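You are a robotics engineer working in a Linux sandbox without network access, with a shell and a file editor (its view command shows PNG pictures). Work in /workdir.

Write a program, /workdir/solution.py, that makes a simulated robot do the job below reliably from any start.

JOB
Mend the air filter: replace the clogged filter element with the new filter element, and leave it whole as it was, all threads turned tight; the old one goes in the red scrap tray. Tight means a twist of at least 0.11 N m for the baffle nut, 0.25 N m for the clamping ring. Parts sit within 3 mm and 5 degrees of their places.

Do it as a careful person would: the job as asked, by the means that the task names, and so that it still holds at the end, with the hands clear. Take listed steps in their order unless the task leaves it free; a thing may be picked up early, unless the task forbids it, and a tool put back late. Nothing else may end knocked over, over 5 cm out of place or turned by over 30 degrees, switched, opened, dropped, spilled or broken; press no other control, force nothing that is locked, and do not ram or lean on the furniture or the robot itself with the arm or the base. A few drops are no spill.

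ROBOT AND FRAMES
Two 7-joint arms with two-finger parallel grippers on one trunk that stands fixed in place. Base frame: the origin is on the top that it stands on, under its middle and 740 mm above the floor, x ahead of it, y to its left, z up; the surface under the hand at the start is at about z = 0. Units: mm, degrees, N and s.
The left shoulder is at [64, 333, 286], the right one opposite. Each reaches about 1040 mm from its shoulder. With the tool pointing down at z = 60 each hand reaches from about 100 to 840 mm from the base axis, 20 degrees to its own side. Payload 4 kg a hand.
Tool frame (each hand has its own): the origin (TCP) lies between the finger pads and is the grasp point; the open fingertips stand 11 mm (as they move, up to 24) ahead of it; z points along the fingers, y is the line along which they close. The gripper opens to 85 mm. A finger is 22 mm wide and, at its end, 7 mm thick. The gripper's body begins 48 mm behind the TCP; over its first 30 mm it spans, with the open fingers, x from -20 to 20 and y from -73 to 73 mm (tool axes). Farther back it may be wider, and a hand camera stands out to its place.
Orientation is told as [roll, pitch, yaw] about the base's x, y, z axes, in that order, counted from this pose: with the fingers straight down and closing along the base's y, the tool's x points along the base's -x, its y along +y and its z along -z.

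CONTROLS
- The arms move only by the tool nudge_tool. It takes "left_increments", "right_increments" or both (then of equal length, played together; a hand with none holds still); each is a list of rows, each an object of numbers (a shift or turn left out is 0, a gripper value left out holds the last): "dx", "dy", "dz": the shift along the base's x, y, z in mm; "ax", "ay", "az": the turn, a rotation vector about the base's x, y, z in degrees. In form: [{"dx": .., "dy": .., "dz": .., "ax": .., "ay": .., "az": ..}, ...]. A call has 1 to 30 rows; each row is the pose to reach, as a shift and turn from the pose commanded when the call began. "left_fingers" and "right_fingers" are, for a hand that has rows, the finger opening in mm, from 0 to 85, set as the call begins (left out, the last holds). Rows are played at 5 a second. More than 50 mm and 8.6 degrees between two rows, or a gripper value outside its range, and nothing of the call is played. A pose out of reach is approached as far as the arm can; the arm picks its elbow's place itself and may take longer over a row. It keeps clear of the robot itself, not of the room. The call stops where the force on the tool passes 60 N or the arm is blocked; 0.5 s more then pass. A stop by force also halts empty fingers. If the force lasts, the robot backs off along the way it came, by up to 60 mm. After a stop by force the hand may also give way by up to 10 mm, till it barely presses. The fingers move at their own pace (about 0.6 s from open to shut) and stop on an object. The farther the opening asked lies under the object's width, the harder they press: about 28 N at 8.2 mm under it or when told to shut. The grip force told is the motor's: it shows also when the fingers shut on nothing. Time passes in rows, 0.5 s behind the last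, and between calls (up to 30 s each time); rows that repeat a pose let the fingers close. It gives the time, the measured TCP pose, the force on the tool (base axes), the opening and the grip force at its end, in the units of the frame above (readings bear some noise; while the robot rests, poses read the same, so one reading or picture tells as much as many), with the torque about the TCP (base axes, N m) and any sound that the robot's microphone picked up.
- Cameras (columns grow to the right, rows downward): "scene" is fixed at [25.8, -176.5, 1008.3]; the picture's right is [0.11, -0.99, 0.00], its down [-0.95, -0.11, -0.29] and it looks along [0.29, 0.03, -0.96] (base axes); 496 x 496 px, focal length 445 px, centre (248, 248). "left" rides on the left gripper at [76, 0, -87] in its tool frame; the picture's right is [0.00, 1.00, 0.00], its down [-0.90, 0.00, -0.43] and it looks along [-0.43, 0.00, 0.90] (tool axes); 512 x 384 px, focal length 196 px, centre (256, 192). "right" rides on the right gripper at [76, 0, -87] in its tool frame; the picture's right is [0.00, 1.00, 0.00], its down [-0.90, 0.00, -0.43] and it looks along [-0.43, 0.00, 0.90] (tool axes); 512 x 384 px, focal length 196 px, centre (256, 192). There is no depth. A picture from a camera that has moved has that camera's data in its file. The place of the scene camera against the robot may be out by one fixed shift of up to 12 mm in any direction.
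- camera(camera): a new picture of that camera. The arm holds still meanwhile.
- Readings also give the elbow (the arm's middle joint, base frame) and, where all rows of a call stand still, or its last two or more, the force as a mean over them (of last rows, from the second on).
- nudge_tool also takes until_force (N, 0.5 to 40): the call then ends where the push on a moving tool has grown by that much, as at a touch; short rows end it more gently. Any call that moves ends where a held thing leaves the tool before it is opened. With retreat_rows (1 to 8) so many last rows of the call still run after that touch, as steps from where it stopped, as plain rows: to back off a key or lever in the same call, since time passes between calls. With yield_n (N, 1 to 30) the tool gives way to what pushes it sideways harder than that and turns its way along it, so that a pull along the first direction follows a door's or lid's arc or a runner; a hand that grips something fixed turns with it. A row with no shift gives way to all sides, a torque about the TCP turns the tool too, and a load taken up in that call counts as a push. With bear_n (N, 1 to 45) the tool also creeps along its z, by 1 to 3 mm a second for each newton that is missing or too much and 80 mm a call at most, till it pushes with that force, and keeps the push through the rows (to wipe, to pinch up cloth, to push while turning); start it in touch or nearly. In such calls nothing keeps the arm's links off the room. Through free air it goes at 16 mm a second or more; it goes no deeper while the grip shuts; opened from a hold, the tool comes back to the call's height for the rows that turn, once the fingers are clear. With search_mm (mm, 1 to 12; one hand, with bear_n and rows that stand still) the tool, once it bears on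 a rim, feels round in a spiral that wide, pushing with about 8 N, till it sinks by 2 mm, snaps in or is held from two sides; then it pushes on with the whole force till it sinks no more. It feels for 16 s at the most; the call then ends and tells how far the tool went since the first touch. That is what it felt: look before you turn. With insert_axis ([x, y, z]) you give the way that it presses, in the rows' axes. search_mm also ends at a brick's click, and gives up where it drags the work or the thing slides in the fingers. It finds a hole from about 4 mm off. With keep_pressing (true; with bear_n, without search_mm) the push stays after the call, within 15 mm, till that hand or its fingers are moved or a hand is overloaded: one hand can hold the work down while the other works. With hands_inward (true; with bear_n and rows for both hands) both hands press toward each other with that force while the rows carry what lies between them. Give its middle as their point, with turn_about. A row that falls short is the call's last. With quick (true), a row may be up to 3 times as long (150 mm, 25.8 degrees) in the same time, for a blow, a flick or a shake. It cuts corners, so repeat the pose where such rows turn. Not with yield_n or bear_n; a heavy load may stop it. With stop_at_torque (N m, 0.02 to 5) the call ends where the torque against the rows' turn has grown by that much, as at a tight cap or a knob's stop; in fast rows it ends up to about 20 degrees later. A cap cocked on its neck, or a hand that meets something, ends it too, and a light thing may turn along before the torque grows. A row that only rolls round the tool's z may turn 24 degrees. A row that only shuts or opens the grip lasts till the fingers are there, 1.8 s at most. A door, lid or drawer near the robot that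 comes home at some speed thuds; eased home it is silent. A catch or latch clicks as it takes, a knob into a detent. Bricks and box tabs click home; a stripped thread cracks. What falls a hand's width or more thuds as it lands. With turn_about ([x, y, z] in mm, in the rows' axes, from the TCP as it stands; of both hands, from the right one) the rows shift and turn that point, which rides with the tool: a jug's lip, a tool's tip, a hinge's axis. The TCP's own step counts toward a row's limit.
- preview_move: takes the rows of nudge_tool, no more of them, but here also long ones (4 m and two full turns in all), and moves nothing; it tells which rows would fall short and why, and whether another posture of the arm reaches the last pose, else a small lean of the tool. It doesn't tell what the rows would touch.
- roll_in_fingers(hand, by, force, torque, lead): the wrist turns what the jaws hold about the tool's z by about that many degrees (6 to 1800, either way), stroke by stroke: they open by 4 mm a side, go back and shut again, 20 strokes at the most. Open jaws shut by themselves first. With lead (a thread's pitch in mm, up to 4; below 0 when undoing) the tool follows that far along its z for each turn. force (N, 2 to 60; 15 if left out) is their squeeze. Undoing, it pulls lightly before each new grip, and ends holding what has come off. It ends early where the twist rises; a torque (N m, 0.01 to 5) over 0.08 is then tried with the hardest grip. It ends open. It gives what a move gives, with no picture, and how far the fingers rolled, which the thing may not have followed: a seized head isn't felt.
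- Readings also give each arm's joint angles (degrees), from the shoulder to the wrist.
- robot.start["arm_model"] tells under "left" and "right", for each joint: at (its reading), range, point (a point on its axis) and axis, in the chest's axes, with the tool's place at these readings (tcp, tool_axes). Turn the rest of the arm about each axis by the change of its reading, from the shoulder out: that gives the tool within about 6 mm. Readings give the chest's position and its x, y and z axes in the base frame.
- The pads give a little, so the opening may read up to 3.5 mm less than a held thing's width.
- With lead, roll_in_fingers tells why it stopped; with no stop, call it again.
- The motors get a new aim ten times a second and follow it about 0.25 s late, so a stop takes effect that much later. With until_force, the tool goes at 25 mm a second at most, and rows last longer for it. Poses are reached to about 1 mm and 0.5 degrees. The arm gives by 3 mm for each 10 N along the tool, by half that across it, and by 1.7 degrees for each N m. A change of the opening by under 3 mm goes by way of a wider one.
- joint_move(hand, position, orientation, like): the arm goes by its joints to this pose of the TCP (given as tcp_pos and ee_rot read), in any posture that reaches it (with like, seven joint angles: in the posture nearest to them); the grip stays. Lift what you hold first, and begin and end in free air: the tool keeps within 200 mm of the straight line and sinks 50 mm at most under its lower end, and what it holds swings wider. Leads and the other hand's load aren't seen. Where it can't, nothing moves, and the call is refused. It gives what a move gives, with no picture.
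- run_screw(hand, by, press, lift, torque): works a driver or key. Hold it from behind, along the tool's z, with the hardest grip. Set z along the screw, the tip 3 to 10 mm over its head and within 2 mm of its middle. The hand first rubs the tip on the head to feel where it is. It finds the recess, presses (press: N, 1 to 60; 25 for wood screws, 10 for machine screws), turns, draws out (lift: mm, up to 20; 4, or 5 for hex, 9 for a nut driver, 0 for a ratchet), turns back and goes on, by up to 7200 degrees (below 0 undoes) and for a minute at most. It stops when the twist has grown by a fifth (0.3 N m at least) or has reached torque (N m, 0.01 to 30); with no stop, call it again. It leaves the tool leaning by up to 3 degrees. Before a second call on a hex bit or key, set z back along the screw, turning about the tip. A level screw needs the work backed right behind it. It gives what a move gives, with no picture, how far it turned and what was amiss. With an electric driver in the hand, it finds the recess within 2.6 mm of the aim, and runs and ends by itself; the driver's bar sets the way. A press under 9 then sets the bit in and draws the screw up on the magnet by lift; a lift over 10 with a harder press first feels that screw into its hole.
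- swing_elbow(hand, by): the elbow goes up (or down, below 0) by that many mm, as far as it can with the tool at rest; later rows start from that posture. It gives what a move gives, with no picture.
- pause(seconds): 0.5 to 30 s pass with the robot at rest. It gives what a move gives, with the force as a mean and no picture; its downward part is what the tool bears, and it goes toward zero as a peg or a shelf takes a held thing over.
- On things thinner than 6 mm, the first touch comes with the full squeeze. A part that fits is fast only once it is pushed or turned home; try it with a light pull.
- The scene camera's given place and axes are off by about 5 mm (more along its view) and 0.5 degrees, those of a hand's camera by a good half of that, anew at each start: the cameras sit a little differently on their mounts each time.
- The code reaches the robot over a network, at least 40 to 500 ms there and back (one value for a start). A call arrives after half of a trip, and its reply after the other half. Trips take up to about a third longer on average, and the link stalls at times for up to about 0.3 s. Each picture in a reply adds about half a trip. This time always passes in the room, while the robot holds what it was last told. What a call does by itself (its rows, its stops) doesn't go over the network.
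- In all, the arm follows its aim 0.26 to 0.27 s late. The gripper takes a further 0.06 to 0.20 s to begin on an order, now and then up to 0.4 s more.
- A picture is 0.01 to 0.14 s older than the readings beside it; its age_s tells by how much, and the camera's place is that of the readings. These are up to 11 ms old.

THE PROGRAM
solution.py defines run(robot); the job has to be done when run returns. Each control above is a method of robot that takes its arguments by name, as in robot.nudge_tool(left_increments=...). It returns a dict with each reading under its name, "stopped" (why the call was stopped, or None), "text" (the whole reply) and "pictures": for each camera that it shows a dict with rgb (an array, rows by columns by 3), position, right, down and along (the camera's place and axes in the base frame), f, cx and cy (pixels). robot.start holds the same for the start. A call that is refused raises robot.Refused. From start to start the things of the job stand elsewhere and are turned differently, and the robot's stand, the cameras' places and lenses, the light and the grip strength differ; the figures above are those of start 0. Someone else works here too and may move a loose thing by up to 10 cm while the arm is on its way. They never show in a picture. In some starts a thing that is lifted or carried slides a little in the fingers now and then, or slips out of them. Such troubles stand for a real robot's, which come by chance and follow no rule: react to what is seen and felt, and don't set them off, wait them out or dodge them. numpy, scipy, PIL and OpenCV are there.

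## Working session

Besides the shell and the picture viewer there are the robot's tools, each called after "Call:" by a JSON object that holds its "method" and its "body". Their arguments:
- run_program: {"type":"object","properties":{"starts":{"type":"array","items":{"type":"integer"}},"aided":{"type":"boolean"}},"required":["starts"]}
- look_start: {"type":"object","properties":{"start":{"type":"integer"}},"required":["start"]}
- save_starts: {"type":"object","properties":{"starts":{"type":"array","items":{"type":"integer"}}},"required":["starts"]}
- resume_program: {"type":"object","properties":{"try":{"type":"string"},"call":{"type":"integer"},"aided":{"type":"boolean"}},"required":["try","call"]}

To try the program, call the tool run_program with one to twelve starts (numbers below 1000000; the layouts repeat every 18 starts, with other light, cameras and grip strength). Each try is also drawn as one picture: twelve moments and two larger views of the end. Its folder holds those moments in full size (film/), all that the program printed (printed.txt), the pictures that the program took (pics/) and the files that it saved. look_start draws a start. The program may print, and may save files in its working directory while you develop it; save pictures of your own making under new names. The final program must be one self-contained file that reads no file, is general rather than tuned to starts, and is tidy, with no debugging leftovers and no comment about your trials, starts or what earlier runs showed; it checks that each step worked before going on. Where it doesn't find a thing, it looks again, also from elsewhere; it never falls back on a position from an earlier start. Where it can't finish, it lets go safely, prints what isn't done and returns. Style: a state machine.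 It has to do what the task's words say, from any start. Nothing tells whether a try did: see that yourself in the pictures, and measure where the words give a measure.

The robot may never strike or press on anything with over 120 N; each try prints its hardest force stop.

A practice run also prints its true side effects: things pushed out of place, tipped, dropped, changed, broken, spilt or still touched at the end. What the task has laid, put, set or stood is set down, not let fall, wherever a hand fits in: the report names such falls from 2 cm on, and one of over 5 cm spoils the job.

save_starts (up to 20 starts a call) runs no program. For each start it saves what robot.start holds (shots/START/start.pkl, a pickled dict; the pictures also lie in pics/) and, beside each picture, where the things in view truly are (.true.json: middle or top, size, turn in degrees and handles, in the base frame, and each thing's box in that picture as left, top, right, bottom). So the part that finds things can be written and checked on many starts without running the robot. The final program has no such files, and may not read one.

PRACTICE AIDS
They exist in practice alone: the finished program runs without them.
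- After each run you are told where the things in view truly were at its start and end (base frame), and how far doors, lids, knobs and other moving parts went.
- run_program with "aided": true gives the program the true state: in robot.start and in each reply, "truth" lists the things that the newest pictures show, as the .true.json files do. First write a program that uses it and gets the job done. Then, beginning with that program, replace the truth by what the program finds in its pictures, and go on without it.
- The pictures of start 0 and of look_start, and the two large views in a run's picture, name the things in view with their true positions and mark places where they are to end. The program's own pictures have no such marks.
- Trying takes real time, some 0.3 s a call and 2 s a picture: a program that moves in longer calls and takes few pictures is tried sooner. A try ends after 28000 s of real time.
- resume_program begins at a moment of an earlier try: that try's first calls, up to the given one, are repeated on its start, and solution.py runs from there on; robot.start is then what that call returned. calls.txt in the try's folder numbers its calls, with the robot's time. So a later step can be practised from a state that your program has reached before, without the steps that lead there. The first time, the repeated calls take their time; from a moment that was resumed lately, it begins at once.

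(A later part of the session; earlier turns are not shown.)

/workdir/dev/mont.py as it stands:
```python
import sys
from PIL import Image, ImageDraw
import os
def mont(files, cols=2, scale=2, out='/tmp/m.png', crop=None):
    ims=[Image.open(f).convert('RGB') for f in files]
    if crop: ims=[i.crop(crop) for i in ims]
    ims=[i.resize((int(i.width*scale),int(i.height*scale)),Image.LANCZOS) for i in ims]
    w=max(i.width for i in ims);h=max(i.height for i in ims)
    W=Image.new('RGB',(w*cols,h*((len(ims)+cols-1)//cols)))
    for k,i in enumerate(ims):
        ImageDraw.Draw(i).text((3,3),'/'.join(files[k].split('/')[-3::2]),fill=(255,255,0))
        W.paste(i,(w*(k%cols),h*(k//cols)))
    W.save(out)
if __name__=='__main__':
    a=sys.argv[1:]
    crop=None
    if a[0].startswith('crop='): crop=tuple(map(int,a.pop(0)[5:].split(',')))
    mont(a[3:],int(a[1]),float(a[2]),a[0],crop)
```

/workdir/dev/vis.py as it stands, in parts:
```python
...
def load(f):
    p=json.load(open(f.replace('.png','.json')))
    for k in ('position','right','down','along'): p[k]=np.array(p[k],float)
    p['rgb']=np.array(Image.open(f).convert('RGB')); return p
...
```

Call:
{"method": "run_program", "body": {"starts": [1,2,3,5,8,10,13,14,15,16], "aided": true}}

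```text
start 1: the program ran to its end; ended at 15 s after 13 calls; force stops 0; side effects: none; picture: runs/011_start1/film.png
truly, at the start (base frame, mm): new filter element middle [299.0, -264.0, 16.0], turned 162.0 degrees; filter bowl middle [200.0, -250.0, 111.0], turned -90.0 degrees; bowl guard middle [200.0, -250.0, 97.0], turned -90.0 degrees; baffle nut middle [200.0, -250.0, 106.0], turned -90.0 degrees; clamping ring middle [200.0, -250.0, 68.0], turned -90.0 degrees; clogged filter element middle [200.0, -250.0, 80.0], turned -90.0 degrees; red scrap tray top [260.0, -385.0, 4.0], turned -90.0 degrees; leaflet middle [518.0, -241.0, 133.0], turned -90.0 degrees; scrap tray middle [260.0, -385.0, 13.0], turned -90.0 degrees; piping chart middle [544.0, 200.0, 133.0], turned -90.0 degrees; black tube plug middle [241.0, -44.0, 7.0], turned -90.0 degrees
truly, at the end (base frame, mm): new filter element middle [299.0, -264.0, 16.0], turned 162.0 degrees; filter bowl middle [200.0, -250.0, 111.0], turned -90.0 degrees; bowl guard middle [200.0, -250.0, 97.0], turned -90.0 degrees; baffle nut middle [200.0, -250.0, 106.0], turned -90.0 degrees; clamping ring middle [200.0, -250.0, 68.0], turned -90.0 degrees; clogged filter element middle [200.0, -250.0, 80.0], turned -90.0 degrees; red scrap tray top [260.0, -385.0, 4.0], turned -90.0 degrees; scrap tray middle [260.0, -385.0, 13.0], turned -90.0 degrees; leaflet middle [518.0, -241.0, 133.0], turned -90.0 degrees; black tube plug middle [241.0, -44.0, 7.0], turned -90.0 degrees; blue tube plug middle [189.0, -53.0, 7.0], turned -90.0 degrees; black tube plug middle [137.0, -41.0, 7.0], turned -90.0 degrees; blue tube plug middle [85.0, -51.0, 7.0], turned -90.0 degrees
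 t 3.2 [260.0, -151.4, 331.4] [0.0, -0.1, 90.0] F [0.4, 0.0, 0.1] T [0.01, 0.02, -0.01] w 85.2 0.1 J [83.7, 31.0, 31.2, 63.2, -15.4, 89.8, 33.8]
 t 5.2 [210.8, -198.5, 201.6] [0.0, 0.1, 109.9] F [1.6, 1.2, 0.5] T [-0.02, 0.02, -0.04] w 85.2 0.1 J [92.6, 39.9, 34.9, 74.2, -22.6, 72.7, 12.8]
 t 8.6 [209.9, -219.1, 201.0] [0.2, 0.0, -170.0] F [0.4, 0.6, 0.0] T [0.01, 0.01, 0.0] w 85.2 0.1 J [99.7, 47.0, 53.2, 69.7, -36.6, 79.8, -60.0]
 t 11.8 [199.1, -220.3, 200.6] [0.2, 0.0, -90.0] F [0.0, -0.3, 0.3] T [0.02, -0.01, 0.0] w 85.2 0.0 J [105.0, 51.5, 65.7, 70.1, -45.6, 84.7, -135.6]
every row is in reach
 t 15.0 [300.8, -264.1, 201.3] [0.0, 0.1, -100.1] F [0.1, -0.4, -0.5] T [0.02, 0.03, 0.0] w 85.2 0.0 J [86.2, 58.2, 58.8, 46.8, -46.6, 92.3, -127.6]

start 2: the program ran to its end; ended at 15 s after 13 calls; force stops 0; side effects: none; picture: runs/011_start2/film.png
truly, at the start (base frame, mm): new filter element middle [116.0, -214.0, 16.0], turned 102.0 degrees; filter bowl middle [200.0, -250.0, 111.0], turned -90.0 degrees; bowl guard middle [200.0, -250.0, 97.0], turned -90.0 degrees; baffle nut middle [200.0, -250.0, 106.0], turned -90.0 degrees; clamping ring middle [200.0, -250.0, 68.0], turned -90.0 degrees; red scrap tray top [260.0, -385.0, 4.0], turned -90.0 degrees; scrap tray middle [260.0, -385.0, 13.0], turned -90.0 degrees; leaflet middle [530.0, -256.0, 133.0], turned -91.0 degrees
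truly, at the end (base frame, mm): new filter element middle [116.0, -214.0, 16.0], turned 102.0 degrees; filter bowl middle [200.0, -250.0, 111.0], turned -90.0 degrees; bowl guard middle [200.0, -250.0, 97.0], turned -90.0 degrees; baffle nut middle [200.0, -250.0, 106.0], turned -90.0 degrees; clamping ring middle [200.0, -250.0, 68.0], turned -90.0 degrees; red scrap tray top [260.0, -385.0, 4.0], turned -90.0 degrees; blue tube plug middle [85.0, -51.0, 7.0], turned -90.0 degrees; black tube plug middle [137.0, -41.0, 7.0], turned -90.0 degrees; blue tube plug middle [189.0, -53.0, 7.0], turned -90.0 degrees; black tube plug middle [241.0, -44.0, 7.0], turned -90.0 degrees; scrap tray middle [260.0, -385.0, 13.0], turned -90.0 degrees; leaflet middle [530.0, -256.0, 133.0], turned -91.0 degrees
 t 3.2 [259.7, -148.9, 329.1] [0.1, -0.3, 89.9] F [0.0, -0.3, 0.8] T [-0.02, 0.02, 0.0] w 85.2 0.1 J [75.0, 29.4, 14.2, 63.6, -6.9, 88.0, 27.9]
 t 4.9 [210.0, -199.2, 199.3] [-0.2, 0.0, 110.0] F [-0.2, 0.5, -0.1] T [-0.02, 0.01, 0.01] w 85.2 0.0 J [83.9, 37.9, 18.0, 73.7, -11.4, 70.2, 4.3]
 t 8.1 [209.9, -220.5, 199.9] [0.2, 0.0, -169.9] F [0.2, 0.5, 0.7] T [0.0, 0.0, 0.04] w 85.2 0.1 J [92.6, 42.9, 36.1, 69.1, -24.5, 75.2, -68.0]
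 t 11.0 [200.4, -219.6, 199.7] [0.1, -0.2, -89.9] F [-0.3, 0.3, 0.3] T [-0.02, -0.03, -0.01] w 85.2 0.0 J [101.6, 47.4, 55.1, 70.4, -37.9, 80.0, -140.0]
left hand would fall short: row 1 (row 1: the arm would meet the other arm; short by 5.0 mm and 0.0 degrees; no clear posture reaches the last pose from here; it does with the tool turned by [-15.0, 0.0, 0.0] degrees about the base axes)
[ 116. -214.  200.] 180 ['left hand out of reach, approached as far as the arm can: row 1 (row 1: the arm would meet the other arm; short by 6.0 mm and 0.0 degrees)'] []
 t 15.1 [121.8, -214.8, 200.4] [0.0, 0.0, -179.9] F [-0.9, -0.2, 0.0] T [0.02, -0.01, 0.02] w 85.2 0.0 J [101.5, 39.6, 33.7, 74.4, -21.8, 72.4, -67.4]

start 3: the program ran to its end; ended at 20 s after 16 calls; force stops 0; side effects: none; picture: runs/011_start3/film.png
truly, at the start (base frame, mm): new filter element middle [172.0, -130.0, 16.0], turned -137.0 degrees; filter bowl middle [200.0, -250.0, 111.0], turned -90.0 degrees; bowl guard middle [200.0, -250.0, 97.0], turned -90.0 degrees; baffle nut middle [200.0, -250.0, 106.0], turned -90.0 degrees; clamping ring middle [200.0, -250.0, 68.0], turned -90.0 degrees; clogged filter element middle [200.0, -250.0, 80.0], turned -90.0 degrees; red scrap tray top [260.0, -385.0, 4.0], turned -90.0 degrees; leaflet middle [516.0, -252.0, 133.0], turned -91.0 degrees; scrap tray middle [260.0, -385.0, 13.0], turned -90.0 degrees; piping chart middle [544.0, 200.0, 133.0], turned -90.0 degrees
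truly, at the end (base frame, mm): new filter element middle [172.0, -130.0, 16.0], turned -137.0 degrees; filter bowl middle [200.0, -250.0, 111.0], turned -90.0 degrees; bowl guard middle [200.0, -250.0, 97.0], turned -90.0 degrees; baffle nut middle [200.0, -250.0, 106.0], turned -90.0 degrees; clamping ring middle [200.0, -250.0, 68.0], turned -90.0 degrees; clogged filter element middle [200.0, -250.0, 80.0], turned -90.0 degrees; red scrap tray top [260.0, -385.0, 4.0], turned -90.0 degrees; blue tube plug middle [189.0, -53.0, 7.0], turned -90.0 degrees; black tube plug middle [137.0, -41.0, 7.0], turned -90.0 degrees; black tube plug middle [241.0, -44.0, 7.0], turned -90.0 degrees; blue tube plug middle [85.0, -51.0, 7.0], turned -90.0 degrees; scrap tray middle [260.0, -385.0, 13.0], turned -90.0 degrees; leaflet middle [516.0, -252.0, 133.0], turned -91.0 degrees
 t 3.3 [261.1, -150.4, 330.3] [0.0, 0.0, 90.0] F [0.1, 0.0, -0.4] T [-0.01, -0.02, 0.03] w 85.0 0.1 J [73.2, 29.4, 11.4, 63.2, -5.6, 87.9, 26.9]
 t 5.4 [209.6, -199.6, 200.0] [0.1, 0.1, 110.1] F [0.2, 0.0, 0.0] T [-0.01, 0.01, -0.01] w 85.0 0.1 J [82.2, 37.6, 14.9, 73.6, -9.7, 69.9, 2.9]
 t 8.9 [209.5, -220.3, 200.0] [0.2, 0.2, -170.0] F [0.4, -0.8, -0.3] T [-0.01, 0.0, -0.01] w 85.0 0.0 J [91.6, 42.4, 33.7, 69.1, -22.7, 74.7, -69.2]
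 t 12.3 [199.6, -220.4, 200.2] [-0.1, 0.0, -89.9] F [-0.9, -0.3, 0.9] T [-0.01, 0.0, -0.02] w 85.0 0.0 J [100.2, 46.5, 51.7, 69.9, -35.5, 79.3, -141.7]
every row is in reach
 t 17.6 [173.4, -130.5, 200.5] [-0.1, -0.1, 180.0] F [-0.2, 0.6, -0.1] T [0.01, -0.02, 0.02] w 85.0 0.0 J [96.8, 29.9, 32.0, 90.9, -17.1, 64.3, -60.6]
every row is in reach
 t 19.7 [172.6, -130.2, 100.4] [-0.1, -0.1, -180.0] F [-0.2, 0.2, 0.0] T [-0.01, -0.02, 0.03] w 85.0 0.0 J [94.6, 38.0, 28.8, 98.4, -22.9, 49.7, -55.9]

start 5: the program ran to its end; ended at 15 s after 16 calls; force stops 0; side effects: none; picture: runs/011_start5/film.png
truly, at the start (base frame, mm): new filter element middle [346.0, -195.0, 16.0], turned -116.0 degrees; filter bowl middle [200.0, -250.0, 111.0], turned -90.0 degrees; bowl guard middle [200.0, -250.0, 97.0], turned -90.0 degrees; baffle nut middle [200.0, -250.0, 106.0], turned -90.0 degrees; clamping ring middle [200.0, -250.0, 68.0], turned -90.0 degrees; clogged filter element middle [200.0, -250.0, 80.0], turned -90.0 degrees; red scrap tray top [260.0, -385.0, 4.0], turned -90.0 degrees; scrap tray middle [260.0, -385.0, 13.0], turned -90.0 degrees; leaflet middle [537.0, -258.0, 133.0], turned -90.0 degrees
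truly, at the end (base frame, mm): new filter element middle [346.0, -195.0, 16.0], turned -116.0 degrees; filter bowl middle [200.0, -250.0, 111.0], turned -90.0 degrees; bowl guard middle [200.0, -250.0, 97.0], turned -90.0 degrees; baffle nut middle [200.0, -250.0, 106.0], turned -90.0 degrees; clamping ring middle [200.0, -250.0, 68.0], turned -90.0 degrees; red scrap tray top [260.0, -385.0, 4.0], turned -90.0 degrees; leaflet middle [537.0, -258.0, 133.0], turned -90.0 degrees; black tube plug middle [241.0, -44.0, 7.0], turned -90.0 degrees; scrap tray middle [260.0, -385.0, 13.0], turned -90.0 degrees; blue tube plug middle [189.0, -53.0, 7.0], turned -90.0 degrees; black tube plug middle [137.0, -41.0, 7.0], turned -90.0 degrees; blue tube plug middle [85.0, -51.0, 7.0], turned -90.0 degrees; piping chart middle [544.0, 200.0, 133.0], turned -90.0 degrees
 t 3.2 [260.5, -150.3, 331.0] [0.0, 0.0, 90.1] F [0.1, -0.6, -0.4] T [-0.02, 0.02, -0.03] w 85.2 0.1 J [77.0, 29.6, 18.3, 63.3, -8.9, 88.4, 29.1]
 t 4.8 [208.9, -198.9, 200.3] [0.1, -0.2, 110.1] F [0.1, -0.5, -0.2] T [-0.03, 0.02, 0.0] w 85.2 0.1 J [85.6, 38.2, 21.3, 73.6, -13.9, 70.9, 6.0]
 t 7.9 [209.9, -220.5, 199.4] [0.0, 0.0, -170.0] F [-0.1, 0.7, -0.6] T [-0.04, 0.03, -0.01] w 85.2 0.0 J [94.0, 43.7, 39.4, 69.0, -26.8, 76.1, -66.4]
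 t 10.7 [199.5, -220.0, 199.7] [0.1, -0.2, -90.0] F [0.2, 0.2, -0.6] T [-0.01, 0.0, -0.02] w 85.2 0.1 J [102.7, 48.5, 58.1, 70.4, -40.0, 81.1, -138.7]
every row is in reach
 t 13.3 [345.2, -195.9, 200.3] [0.2, 0.2, -99.9] F [-0.1, 0.1, 0.0] T [0.0, 0.04, -0.03] w 85.2 0.1 J [84.1, 51.2, 54.3, 61.4, -39.3, 84.2, -118.4]
every row is in reach
 t 14.8 [347.3, -195.3, 98.8] [0.2, 0.2, -100.0] F [0.3, 0.0, 0.2] T [-0.01, 0.01, -0.01] w 85.2 0.0 J [84.4, 57.4, 51.3, 69.6, -43.4, 72.1, -114.3]

start 8: the program ran to its end; ended at 20 s after 16 calls; force stops 0; side effects: none; picture: runs/011_start8/film.png
truly, at the start (base frame, mm): new filter element middle [239.0, -307.0, 16.0], turned 140.0 degrees; filter bowl middle [200.0, -200.0, 111.0], turned -90.0 degrees; bowl guard middle [200.0, -200.0, 97.0], turned -90.0 degrees; baffle nut middle [200.0, -200.0, 106.0], turned -90.0 degrees; clamping ring middle [200.0, -200.0, 68.0], turned -90.0 degrees; red scrap tray top [309.0, -193.0, 4.0], turned -27.0 degrees; leaflet middle [515.0, -194.0, 133.0], turned -91.0 degrees; scrap tray middle [309.0, -193.0, 13.0], turned -27.0 degrees; black tube plug middle [241.0, 6.0, 7.0], turned -90.0 degrees
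truly, at the end (base frame, mm): new filter element middle [239.0, -307.0, 16.0], turned 140.0 degrees; filter bowl middle [200.0, -200.0, 111.0], turned -90.0 degrees; bowl guard middle [200.0, -200.0, 97.0], turned -90.0 degrees; baffle nut middle [200.0, -200.0, 106.0], turned -90.0 degrees; clamping ring middle [200.0, -200.0, 68.0], turned -90.0 degrees; clogged filter element middle [200.0, -200.0, 80.0], turned -90.0 degrees; red scrap tray top [309.0, -193.0, 4.0], turned -27.0 degrees; scrap tray middle [309.0, -193.0, 13.0], turned -27.0 degrees; leaflet middle [515.0, -194.0, 133.0], turned -91.0 degrees; blue tube plug middle [189.0, -3.0, 7.0], turned -90.0 degrees; black tube plug middle [241.0, 6.0, 7.0], turned -90.0 degrees; black tube plug middle [137.0, 9.0, 7.0], turned -90.0 degrees; blue tube plug middle [85.0, -1.0, 7.0], turned -90.0 degrees
 t 3.3 [259.5, -149.5, 329.1] [-0.1, -0.2, 90.1] F [0.2, 0.6, 0.8] T [0.02, 0.03, 0.0] w 85.3 0.0 J [82.7, 30.5, 28.9, 64.0, -14.0, 89.0, 32.9]
 t 5.4 [206.7, -148.8, 201.8] [0.2, 0.1, 110.0] F [1.5, 0.7, -0.5] T [0.0, 0.0, -0.03] w 85.3 0.0 J [92.3, 33.0, 32.1, 85.4, -18.6, 66.8, 12.9]
 t 8.9 [209.3, -169.2, 200.0] [0.2, -0.1, -170.0] F [0.3, 0.7, -0.6] T [-0.01, -0.03, 0.01] w 85.3 0.1 J [101.8, 40.5, 51.8, 81.6, -32.4, 73.3, -57.5]
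 t 12.3 [199.8, -170.1, 199.7] [0.1, 0.1, -90.1] F [0.1, 0.5, -0.2] T [0.02, -0.02, -0.02] w 85.3 0.1 J [108.8, 46.5, 67.2, 82.0, -42.7, 79.4, -130.6]
every row is in reach
 t 17.6 [237.3, -305.4, 199.5] [0.1, 0.1, -179.9] F [0.2, 0.4, 0.2] T [0.0, 0.0, -0.03] w 85.3 0.0 J [86.1, 57.6, 41.6, 39.1, -34.0, 90.8, -61.5]
every row is in reach
 t 19.7 [237.8, -303.4, 100.2] [0.1, 0.1, -180.0] F [-0.5, -0.8, 0.0] T [0.01, 0.02, 0.0] w 85.3 0.2 J [88.7, 61.8, 41.4, 50.8, -36.6, 77.4, -57.1]

start 10: the program ran to its end; ended at 20 s after 16 calls; force stops 0; side effects: none; picture: runs/011_start10/film.png
truly, at the start (base frame, mm): new filter element middle [74.0, -202.0, 16.0], turned -51.0 degrees; filter bowl middle [200.0, -200.0, 111.0], turned -90.0 degrees; bowl guard middle [200.0, -200.0, 97.0], turned -90.0 degrees; baffle nut middle [200.0, -200.0, 106.0], turned -90.0 degrees; clamping ring middle [200.0, -200.0, 68.0], turned -90.0 degrees; red scrap tray top [260.0, -335.0, 4.0], turned -90.0 degrees; leaflet middle [529.0, -195.0, 133.0], turned -90.0 degrees; scrap tray middle [260.0, -335.0, 13.0], turned -90.0 degrees
truly, at the end (base frame, mm): new filter element middle [74.0, -202.0, 16.0], turned -51.0 degrees; filter bowl middle [200.0, -200.0, 111.0], turned -90.0 degrees; bowl guard middle [200.0, -200.0, 97.0], turned -90.0 degrees; baffle nut middle [200.0, -200.0, 106.0], turned -90.0 degrees; clamping ring middle [200.0, -200.0, 68.0], turned -90.0 degrees; red scrap tray top [260.0, -335.0, 4.0], turned -90.0 degrees; blue tube plug middle [85.0, -1.0, 7.0], turned -90.0 degrees; black tube plug middle [137.0, 9.0, 7.0], turned -90.0 degrees; scrap tray middle [260.0, -335.0, 13.0], turned -90.0 degrees; blue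 tube plug middle [189.0, -3.0, 7.0], turned -90.0 degrees; black tube plug middle [241.0, 6.0, 7.0], turned -90.0 degrees; leaflet middle [529.0, -195.0, 133.0], turned -90.0 degrees
 t 3.3 [259.6, -149.3, 330.6] [0.1, -0.1, 90.0] F [0.1, 0.4, 0.9] T [0.01, 0.02, -0.02] w 84.8 0.1 J [75.4, 29.4, 15.2, 63.4, -7.4, 88.2, 28.1]
 t 5.5 [209.1, -150.2, 201.2] [0.1, 0.2, 110.0] F [0.1, 0.9, 0.5] T [0.01, 0.0, 0.0] w 84.8 0.0 J [84.0, 31.7, 18.5, 84.7, -10.7, 65.2, 6.4]
 t 9.1 [209.4, -169.9, 200.6] [0.1, 0.2, -169.9] F [0.5, 0.0, 0.2] T [0.03, -0.01, -0.02] w 84.8 0.0 J [95.0, 36.9, 37.7, 81.0, -22.9, 69.8, -65.1]
 t 12.4 [200.0, -169.6, 199.7] [-0.1, 0.1, -89.9] F [-0.1, 0.9, -0.7] T [0.01, -0.02, -0.03] w 84.8 0.1 J [105.5, 42.7, 58.2, 81.8, -36.5, 75.7, -135.4]
left hand would fall short: row 2 (row 2: the arm would meet the other arm; short by 30.0 mm and 0.0 degrees; no clear posture reaches the last pose from here; it does with the tool turned by [-11.0, -11.0, 0.0] degrees about the base axes)
[  74. -202.  200.] 180 ['left hand out of reach, approached as far as the arm can: row 1 (row 1: the arm would meet the other arm; short by 3.0 mm and 0.0 degrees)'] []
 t 17.6 [106.3, -203.5, 200.8] [-0.2, 0.1, 179.8] F [-0.5, -0.1, 1.0] T [-0.01, -0.02, 0.02] w 84.8 0.0 J [104.2, 38.3, 34.7, 77.3, -21.7, 71.3, -68.1]
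every row is in reach
 t 19.8 [74.5, -200.3, 97.1] [0.0, 0.1, -179.7] F [0.4, 0.3, -0.6] T [0.02, 0.01, 0.01] w 84.8 0.0 J [107.3, 44.9, 32.8, 86.6, -27.2, 56.7, -67.3]

start 13: the program ran to its end; ended at 22 s after 16 calls; force stops 0; side effects: none; picture: runs/011_start13/film.png
truly, at the start (base frame, mm): new filter element middle [89.0, -240.0, 16.0], turned 112.0 degrees; filter bowl middle [200.0, -250.0, 111.0], turned -90.0 degrees; bowl guard middle [200.0, -250.0, 97.0], turned -90.0 degrees; baffle nut middle [200.0, -250.0, 106.0], turned -90.0 degrees; clamping ring middle [200.0, -250.0, 68.0], turned -90.0 degrees; clogged filter element middle [200.0, -250.0, 80.0], turned -90.0 degrees; red scrap tray top [260.0, -385.0, 4.0], turned -90.0 degrees; leaflet middle [531.0, -240.0, 133.0], turned -90.0 degrees; scrap tray middle [260.0, -385.0, 13.0], turned -90.0 degrees; black tube plug middle [241.0, -44.0, 7.0], turned -90.0 degrees
truly, at the end (base frame, mm): new filter element middle [89.0, -240.0, 16.0], turned 112.0 degrees; filter bowl middle [200.0, -250.0, 111.0], turned -90.0 degrees; bowl guard middle [200.0, -250.0, 97.0], turned -90.0 degrees; baffle nut middle [200.0, -250.0, 106.0], turned -90.0 degrees; clamping ring middle [200.0, -250.0, 68.0], turned -90.0 degrees; clogged filter element middle [200.0, -250.0, 80.0], turned -90.0 degrees; red scrap tray top [260.0, -385.0, 4.0], turned -90.0 degrees; scrap tray middle [260.0, -385.0, 13.0], turned -90.0 degrees; blue tube plug middle [85.0, -51.0, 7.0], turned -90.0 degrees; blue tube plug middle [189.0, -53.0, 7.0], turned -90.0 degrees; black tube plug middle [137.0, -41.0, 7.0], turned -90.0 degrees; black tube plug middle [241.0, -44.0, 7.0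], turned -90.0 degrees; leaflet middle [531.0, -240.0, 133.0], turned -90.0 degrees
 t 3.2 [259.2, -151.4, 330.2] [0.2, -0.1, 90.0] F [-0.3, -0.2, 0.0] T [0.0, 0.0, 0.01] w 85.0 0.0 J [73.4, 29.6, 11.5, 62.8, -5.8, 88.3, 26.8]
 t 5.4 [209.4, -199.8, 200.9] [-0.1, 0.0, 110.1] F [0.6, 0.2, -0.1] T [0.01, 0.02, 0.0] w 85.0 0.0 J [81.5, 37.6, 13.4, 73.4, -8.5, 70.0, 2.1]
 t 8.8 [209.8, -219.8, 200.7] [-0.1, -0.1, -169.9] F [0.2, 0.0, 0.1] T [0.04, 0.0, 0.01] w 85.0 0.1 J [90.5, 42.3, 32.0, 68.7, -21.8, 75.0, -69.8]
 t 12.1 [200.1, -221.0, 200.2] [-0.1, -0.1, -89.9] F [0.1, 0.1, -0.5] T [0.02, 0.02, 0.02] w 85.0 0.1 J [100.2, 46.6, 51.9, 69.9, -35.7, 79.3, -141.5]
left hand would fall short: row 1 (row 1: the arm would meet the other arm; short by 41.0 mm and 0.0 degrees; no clear posture reaches the last pose from here; it does with the tool turned by [-14.0, -5.0, 0.0] degrees about the base axes)
[  89. -240.  200.] 180 ['left hand out of reach, approached as far as the arm can: row 1 (row 1: the arm would meet the other arm; short by 42.0 mm and 0.0 degrees)'] []
 t 18.8 [145.1, -235.5, 199.8] [-0.1, 0.0, -161.1] F [0.2, -0.3, -0.6] T [0.0, 0.0, -0.01] w 85.0 0.1 J [64.8, 45.1, -35.0, 66.5, 24.8, 75.6, -116.6]
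left hand would fall short: row 4 (row 4: the arm would meet the robot's body; short by 46.0 mm and 0.0 degrees; no clear posture reaches the last pose from here)
[  89. -240.  100.] 180 ['left hand out of reach, approached as far as the arm can: row 1 (row 1: the arm would meet the other arm; short by 9.0 mm and 2.0 degrees)'] []
 t 21.1 [131.7, -237.2, 176.2] [0.1, 0.1, -165.8] F [0.7, -0.1, -0.1] T [0.02, -0.04, -0.01] w 85.0 0.1 J [57.5, 54.0, -58.5, 68.7, 44.6, 79.6, -125.6]

start 14: the program ran to its end; ended at 15 s after 16 calls; force stops 0; side effects: none; picture: runs/011_start14/film.png
truly, at the start (base frame, mm): new filter element middle [302.0, -162.0, 16.0], turned -140.0 degrees; filter bowl middle [200.0, -300.0, 111.0], turned -90.0 degrees; bowl guard middle [200.0, -300.0, 97.0], turned -90.0 degrees; baffle nut middle [200.0, -300.0, 106.0], turned -90.0 degrees; clamping ring middle [200.0, -300.0, 68.0], turned -90.0 degrees; red scrap tray top [314.0, -280.0, 4.0], turned 0.0 degrees; leaflet middle [524.0, -310.0, 133.0], turned -90.0 degrees; piping chart middle [544.0, 150.0, 133.0], turned -90.0 degrees
truly, at the end (base frame, mm): new filter element middle [302.0, -162.0, 16.0], turned -140.0 degrees; filter bowl middle [200.0, -300.0, 111.0], turned -90.0 degrees; bowl guard middle [200.0, -300.0, 97.0], turned -90.0 degrees; baffle nut middle [200.0, -300.0, 106.0], turned -90.0 degrees; clamping ring middle [200.0, -300.0, 68.0], turned -90.0 degrees; red scrap tray top [314.0, -280.0, 4.0], turned 0.0 degrees; black tube plug middle [241.0, -94.0, 7.0], turned -90.0 degrees; scrap tray middle [314.0, -280.0, 13.0], turned 0.0 degrees; blue tube plug middle [189.0, -103.0, 7.0], turned -90.0 degrees; black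 tube plug middle [137.0, -91.0, 7.0], turned -90.0 degrees; blue tube plug middle [85.0, -101.0, 7.0], turned -90.0 degrees; leaflet middle [524.0, -310.0, 133.0], turned -90.0 degrees; piping chart middle [544.0, 150.0, 133.0], turned -90.0 degrees
 t 3.2 [259.0, -150.5, 330.5] [0.0, 0.1, 90.0] F [-1.5, 0.3, -0.4] T [0.02, -0.05, 0.01] w 85.3 0.1 J [75.3, 29.3, 14.8, 63.6, -7.2, 87.8, 27.9]
 t 4.8 [209.3, -248.4, 199.5] [0.0, -0.1, 110.0] F [-0.1, 0.7, -0.7] T [0.01, 0.0, 0.01] w 85.3 0.0 J [83.6, 44.6, 17.9, 60.8, -12.9, 76.5, 2.5]
 t 7.9 [209.9, -270.5, 200.2] [-0.1, -0.1, -170.0] F [-0.5, -0.5, 0.2] T [-0.02, -0.02, -0.02] w 85.3 0.1 J [89.6, 49.9, 34.9, 54.2, -26.2, 82.5, -71.7]
 t 10.8 [199.7, -270.0, 199.4] [0.0, 0.1, -90.0] F [0.5, -0.1, -0.4] T [0.01, 0.02, 0.0] w 85.3 0.0 J [96.1, 52.6, 50.2, 55.7, -37.8, 85.6, -146.6]
every row is in reach
 t 13.3 [301.6, -160.2, 200.8] [0.2, -0.1, -100.1] F [-1.6, 0.3, 0.7] T [0.02, -0.01, -0.03] w 85.3 0.2 J [89.8, 43.4, 50.8, 75.5, -33.2, 76.0, -119.2]
every row is in reach
 t 14.9 [301.4, -162.9, 100.1] [0.1, 0.0, -100.1] F [-0.2, -0.7, -0.9] T [-0.01, 0.0, 0.01] w 85.3 0.0 J [88.4, 50.1, 46.1, 82.4, -37.9, 63.7, -115.6]

start 15: the program ran to its end; ended at 19 s after 16 calls; force stops 0; side effects: none; picture: runs/011_start15/film.png
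truly, at the start (base frame, mm): new filter element middle [39.0, -232.0, 16.0], turned 23.0 degrees; filter bowl middle [200.0, -250.0, 111.0], turned -90.0 degrees; bowl guard middle [200.0, -250.0, 97.0], turned -90.0 degrees; baffle nut middle [200.0, -250.0, 106.0], turned -90.0 degrees; clamping ring middle [200.0, -250.0, 68.0], turned -90.0 degrees; red scrap tray top [260.0, -385.0, 4.0], turned -90.0 degrees; leaflet middle [520.0, -245.0, 133.0], turned -92.0 degrees; scrap tray middle [260.0, -385.0, 13.0], turned -90.0 degrees
truly, at the end (base frame, mm): new filter element middle [39.0, -232.0, 16.0], turned 23.0 degrees; filter bowl middle [200.0, -250.0, 111.0], turned -90.0 degrees; bowl guard middle [200.0, -250.0, 97.0], turned -90.0 degrees; baffle nut middle [200.0, -250.0, 106.0], turned -90.0 degrees; clamping ring middle [200.0, -250.0, 68.0], turned -90.0 degrees; red scrap tray top [260.0, -385.0, 4.0], turned -90.0 degrees; blue tube plug middle [85.0, -51.0, 7.0], turned -90.0 degrees; blue tube plug middle [189.0, -53.0, 7.0], turned -90.0 degrees; black tube plug middle [137.0, -41.0, 7.0], turned -90.0 degrees; scrap tray middle [260.0, -385.0, 13.0], turned -90.0 degrees; black tube plug middle [241.0, -44.0, 7.0], turned -90.0 degrees; leaflet middle [520.0, -245.0, 133.0], turned -92.0 degrees
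 t 3.3 [260.6, -149.8, 330.6] [0.1, -0.2, 90.1] F [-0.3, -0.2, 0.4] T [0.02, 0.03, -0.05] w 85.2 0.1 J [68.4, 29.5, 2.3, 62.7, -1.1, 88.1, 23.5]
 t 5.4 [209.3, -198.9, 201.2] [0.2, 0.0, 110.0] F [-0.1, -0.1, -1.0] T [0.0, -0.04, -0.01] w 85.2 0.3 J [77.7, 37.2, 6.9, 73.3, -4.7, 69.7, -0.7]
 t 8.9 [210.1, -220.4, 199.4] [0.1, 0.0, -169.8] F [0.4, 0.4, 0.0] T [0.04, 0.0, -0.02] w 85.2 0.1 J [87.8, 41.4, 26.1, 68.8, -17.7, 73.5, -72.7]
 t 12.3 [200.0, -219.3, 200.3] [0.1, 0.1, -90.0] F [0.5, -0.9, 0.4] T [0.0, -0.01, -0.01] w 85.2 0.1 J [97.4, 44.5, 44.7, 69.8, -30.2, 77.3, -144.9]
left hand would fall short: row 1, 2, 3 (row 1: the arm would meet the other arm; short by 23.0 mm and 0.0 degrees; no clear posture reaches the last pose from here)
[  39. -232.  200.] 180 ['left hand out of reach, approached as far as the arm can: row 1 (row 1: the arm would meet the other arm; short by 23.0 mm and 0.0 degrees)'] []
 t 17.3 [122.5, -232.1, 200.6] [-0.1, 0.1, 179.9] F [-0.2, 0.5, -0.4] T [-0.02, -0.03, -0.01] w 85.2 0.1 J [95.5, 40.5, 23.2, 69.6, -15.4, 73.0, -72.8]
left hand would fall short: row 1, 2, 3, 4, 5 (row 1: the arm would meet the other arm; short by 35.0 mm and 0.0 degrees; no clear posture reaches the last pose from here)
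[  39. -232.  100.] 180 ['left hand out of reach, approached as far as the arm can: row 1 (row 1: the arm would meet the other arm; short by 42.0 mm and 0.0 degrees)'] []
 t 18.9 [121.2, -232.2, 199.6] [-0.1, 0.0, 179.9] F [0.0, -0.4, -0.3] T [0.01, 0.0, -0.04] w 85.2 0.0 J [95.6, 40.5, 23.2, 69.8, -15.4, 72.8, -72.8]

start 16: the program ran to its end; ended at 17 s after 16 calls; force stops 0; side effects: none; picture: runs/011_start16/film.png
truly, at the start (base frame, mm): new filter element middle [306.0, -266.0, 16.0], turned -92.0 degrees; filter bowl middle [200.0, -350.0, 111.0], turned -90.0 degrees; bowl guard middle [200.0, -350.0, 97.0], turned -90.0 degrees; baffle nut middle [200.0, -350.0, 106.0], turned -90.0 degrees; clamping ring middle [200.0, -350.0, 68.0], turned -90.0 degrees; red scrap tray top [260.0, -485.0, 4.0], turned -90.0 degrees; leaflet middle [524.0, -349.0, 133.0], turned -91.0 degrees; scrap tray middle [260.0, -485.0, 13.0], turned -90.0 degrees; piping chart middle [544.0, 100.0, 133.0], turned -90.0 degrees
truly, at the end (base frame, mm): new filter element middle [306.0, -266.0, 16.0], turned -92.0 degrees; filter bowl middle [200.0, -350.0, 111.0], turned -90.0 degrees; bowl guard middle [200.0, -350.0, 97.0], turned -90.0 degrees; baffle nut middle [200.0, -350.0, 106.0], turned -90.0 degrees; clamping ring middle [200.0, -350.0, 68.0], turned -90.0 degrees; clogged filter element middle [200.0, -350.0, 80.0], turned -90.0 degrees; red scrap tray top [260.0, -485.0, 4.0], turned -90.0 degrees; black tube plug middle [241.0, -144.0, 7.0], turned -90.0 degrees; blue tube plug middle [189.0, -153.0, 7.0], turned -90.0 degrees; leaflet middle [524.0, -349.0, 133.0], turned -91.0 degrees; black tube plug middle [137.0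, -141.0, 7.0], turned -90.0 degrees; scrap tray middle [260.0, -485.0, 13.0], turned -90.0 degrees; blue tube plug middle [85.0, -151.0, 7.0], turned -90.0 degrees; piping chart middle [544.0, 100.0, 133.0], turned -90.0 degrees
 t 3.2 [260.0, -150.0, 330.7] [-0.2, 0.1, 90.1] F [0.2, 0.4, 0.0] T [0.02, 0.02, -0.01] w 85.3 0.1 J [75.7, 29.2, 15.5, 63.7, -7.4, 87.8, 28.1]
 t 5.4 [210.9, -300.8, 198.2] [-0.1, 0.1, 109.8] F [0.4, -0.3, 0.7] T [0.0, 0.01, 0.02] w 85.3 0.1 J [81.9, 53.0, 16.4, 43.5, -13.0, 84.7, -0.5]
 t 8.7 [209.6, -319.5, 199.3] [0.1, 0.1, -169.9] F [-0.5, 0.2, 0.2] T [-0.03, -0.01, -0.03] w 85.3 0.1 J [85.0, 57.6, 30.1, 35.6, -25.0, 90.5, -78.2]
 t 11.8 [199.8, -320.1, 199.6] [0.1, 0.2, -90.0] F [-0.6, -0.2, -0.4] T [0.01, -0.01, -0.01] w 85.3 0.0 J [88.8, 58.9, 41.9, 36.0, -34.8, 92.6, -155.6]
every row is in reach
 t 14.7 [305.6, -265.8, 200.5] [0.0, 0.1, -100.0] F [0.2, 1.0, -0.7] T [0.02, -0.01, -0.01] w 85.3 0.0 J [81.1, 55.1, 41.8, 45.2, -33.1, 88.3, -132.9]
every row is in reach
 t 16.5 [306.3, -265.5, 100.0] [0.0, 0.1, -100.0] F [0.0, 0.6, 0.2] T [0.02, -0.03, -0.03] w 85.3 0.1 J [82.4, 59.8, 39.5, 55.1, -34.5, 75.1, -129.8]
```

```bash
cd /workdir; ls runs/011_start5/pics/*.png | xargs -n1 basename | tr '\n' ' '; F=""; for s in 3 5 10 16; do F="$F $(ls runs/011_start$s/pics/*left.png | sed -n '2,5p')"; done; python3 dev/mont.py /tmp/m.png 4 0.9 $F
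```

```text
000_left.png 000_right.png 000_scene.png 002_left.png 004_left.png 007_left.png 009_left.png 010_scene.png 014_left.png 017_left.png 
```

View /tmp/m.png

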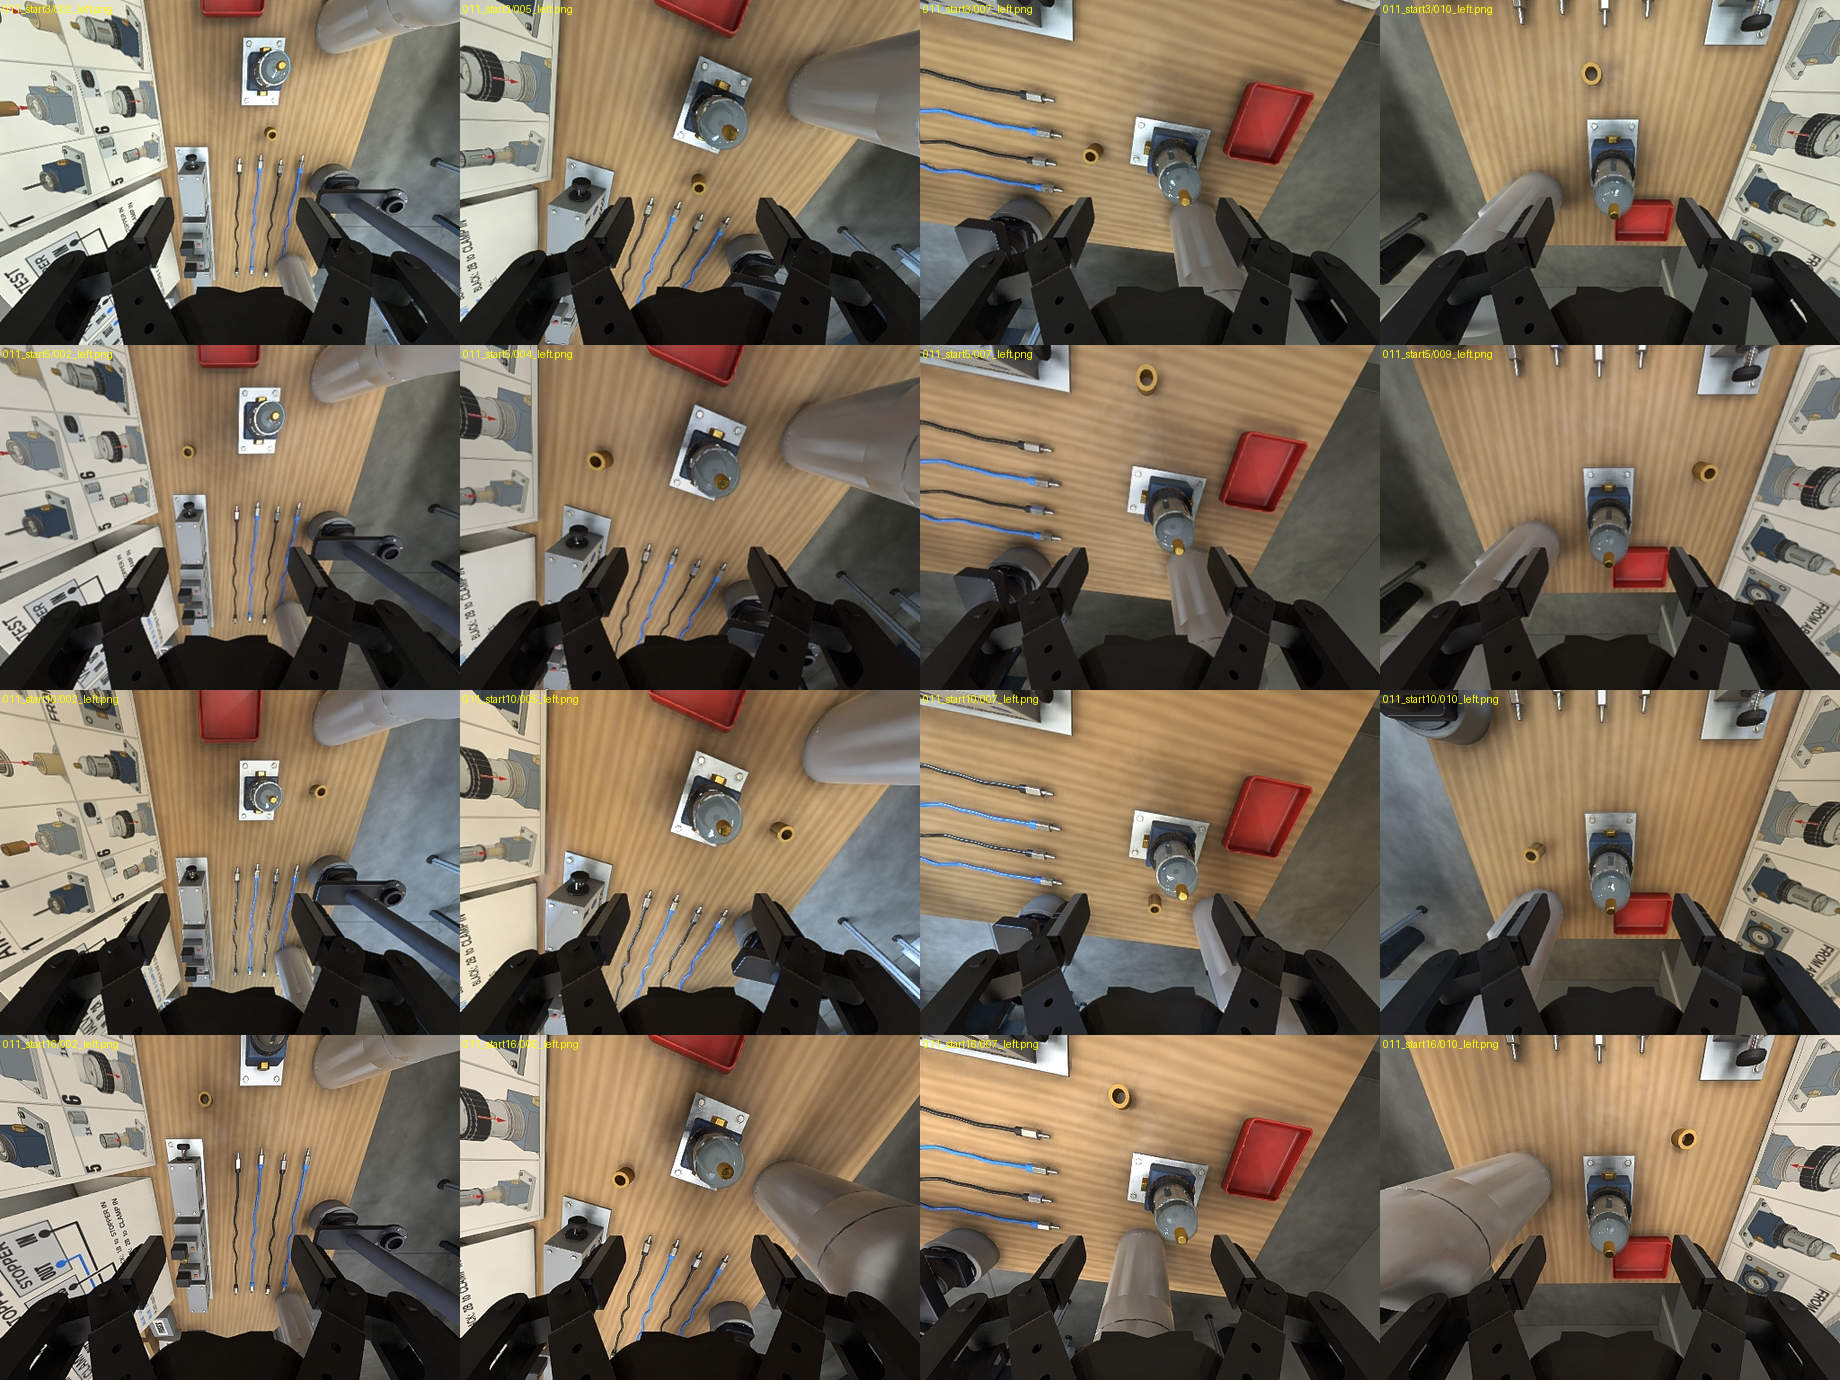

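```bash
cd /workdir; cat > /tmp/a.py <<'EOF'
import sys,glob; sys.path.insert(0,'/workdir/dev')
from vis import *
fs=[sorted(glob.glob(f'runs/011_start{s}/pics/*left.png'))[k] for s,k in ((3,3),(10,2),(16,4),(14,6))]+['runs/007_start0/pics/321_left.png','runs/008_start0/pics/349_left.png']
rows=[]
for f in fs:
    p=load(f); I=cv2.GaussianBlur(p['rgb'].astype(np.float32),(0,0),0.7)+6; Lg=np.log(I)
    a=Lg[...,0]-Lg[...,1]; b=Lg[...,1]-Lg[...,2]; l=Lg[...,1]
    m=(a>0.15)&(a<0.45)&(b>0.2)&(b<0.6)&(l>4)
    ma,mb,ml=[np.median(x[m]) for x in (a,b,l)]
    print(f,[round(float(v),3) for v in (ma,mb,ml,a[m].std(),b[m].std(),l[m].std())])
    g=lambda x,s: np.repeat(np.clip(128+x*s,0,255)[...,None],3,2).astype(np.uint8)
    rows.append(np.hstack([x[:270,60:450] for x in (p['rgb'],g(a-ma,400),g(b-mb,250),g(l-ml,120))]))
Image.fromarray(np.vstack(rows)).save('/tmp/m.png')
EOF
python3 /tmp/a.py
```

```text
runs/011_start3/pics/007_left.png [0.164, 0.312, 4.951, 0.02, 0.024, 0.163]
runs/011_start10/pics/005_left.png [0.215, 0.342, 4.973, 0.031, 0.044, 0.196]
runs/011_start16/pics/010_left.png [0.21, 0.318, 5.023, 0.019, 0.031, 0.179]
runs/011_start14/pics/017_left.png [0.17, 0.323, 5.042, 0.021, 0.03, 0.217]
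runs/007_start0/pics/321_left.png [0.204, 0.307, 4.898, 0.031, 0.037, 0.195]
runs/008_start0/pics/349_left.png [0.21, 0.319, 4.965, 0.025, 0.034, 0.194]
```

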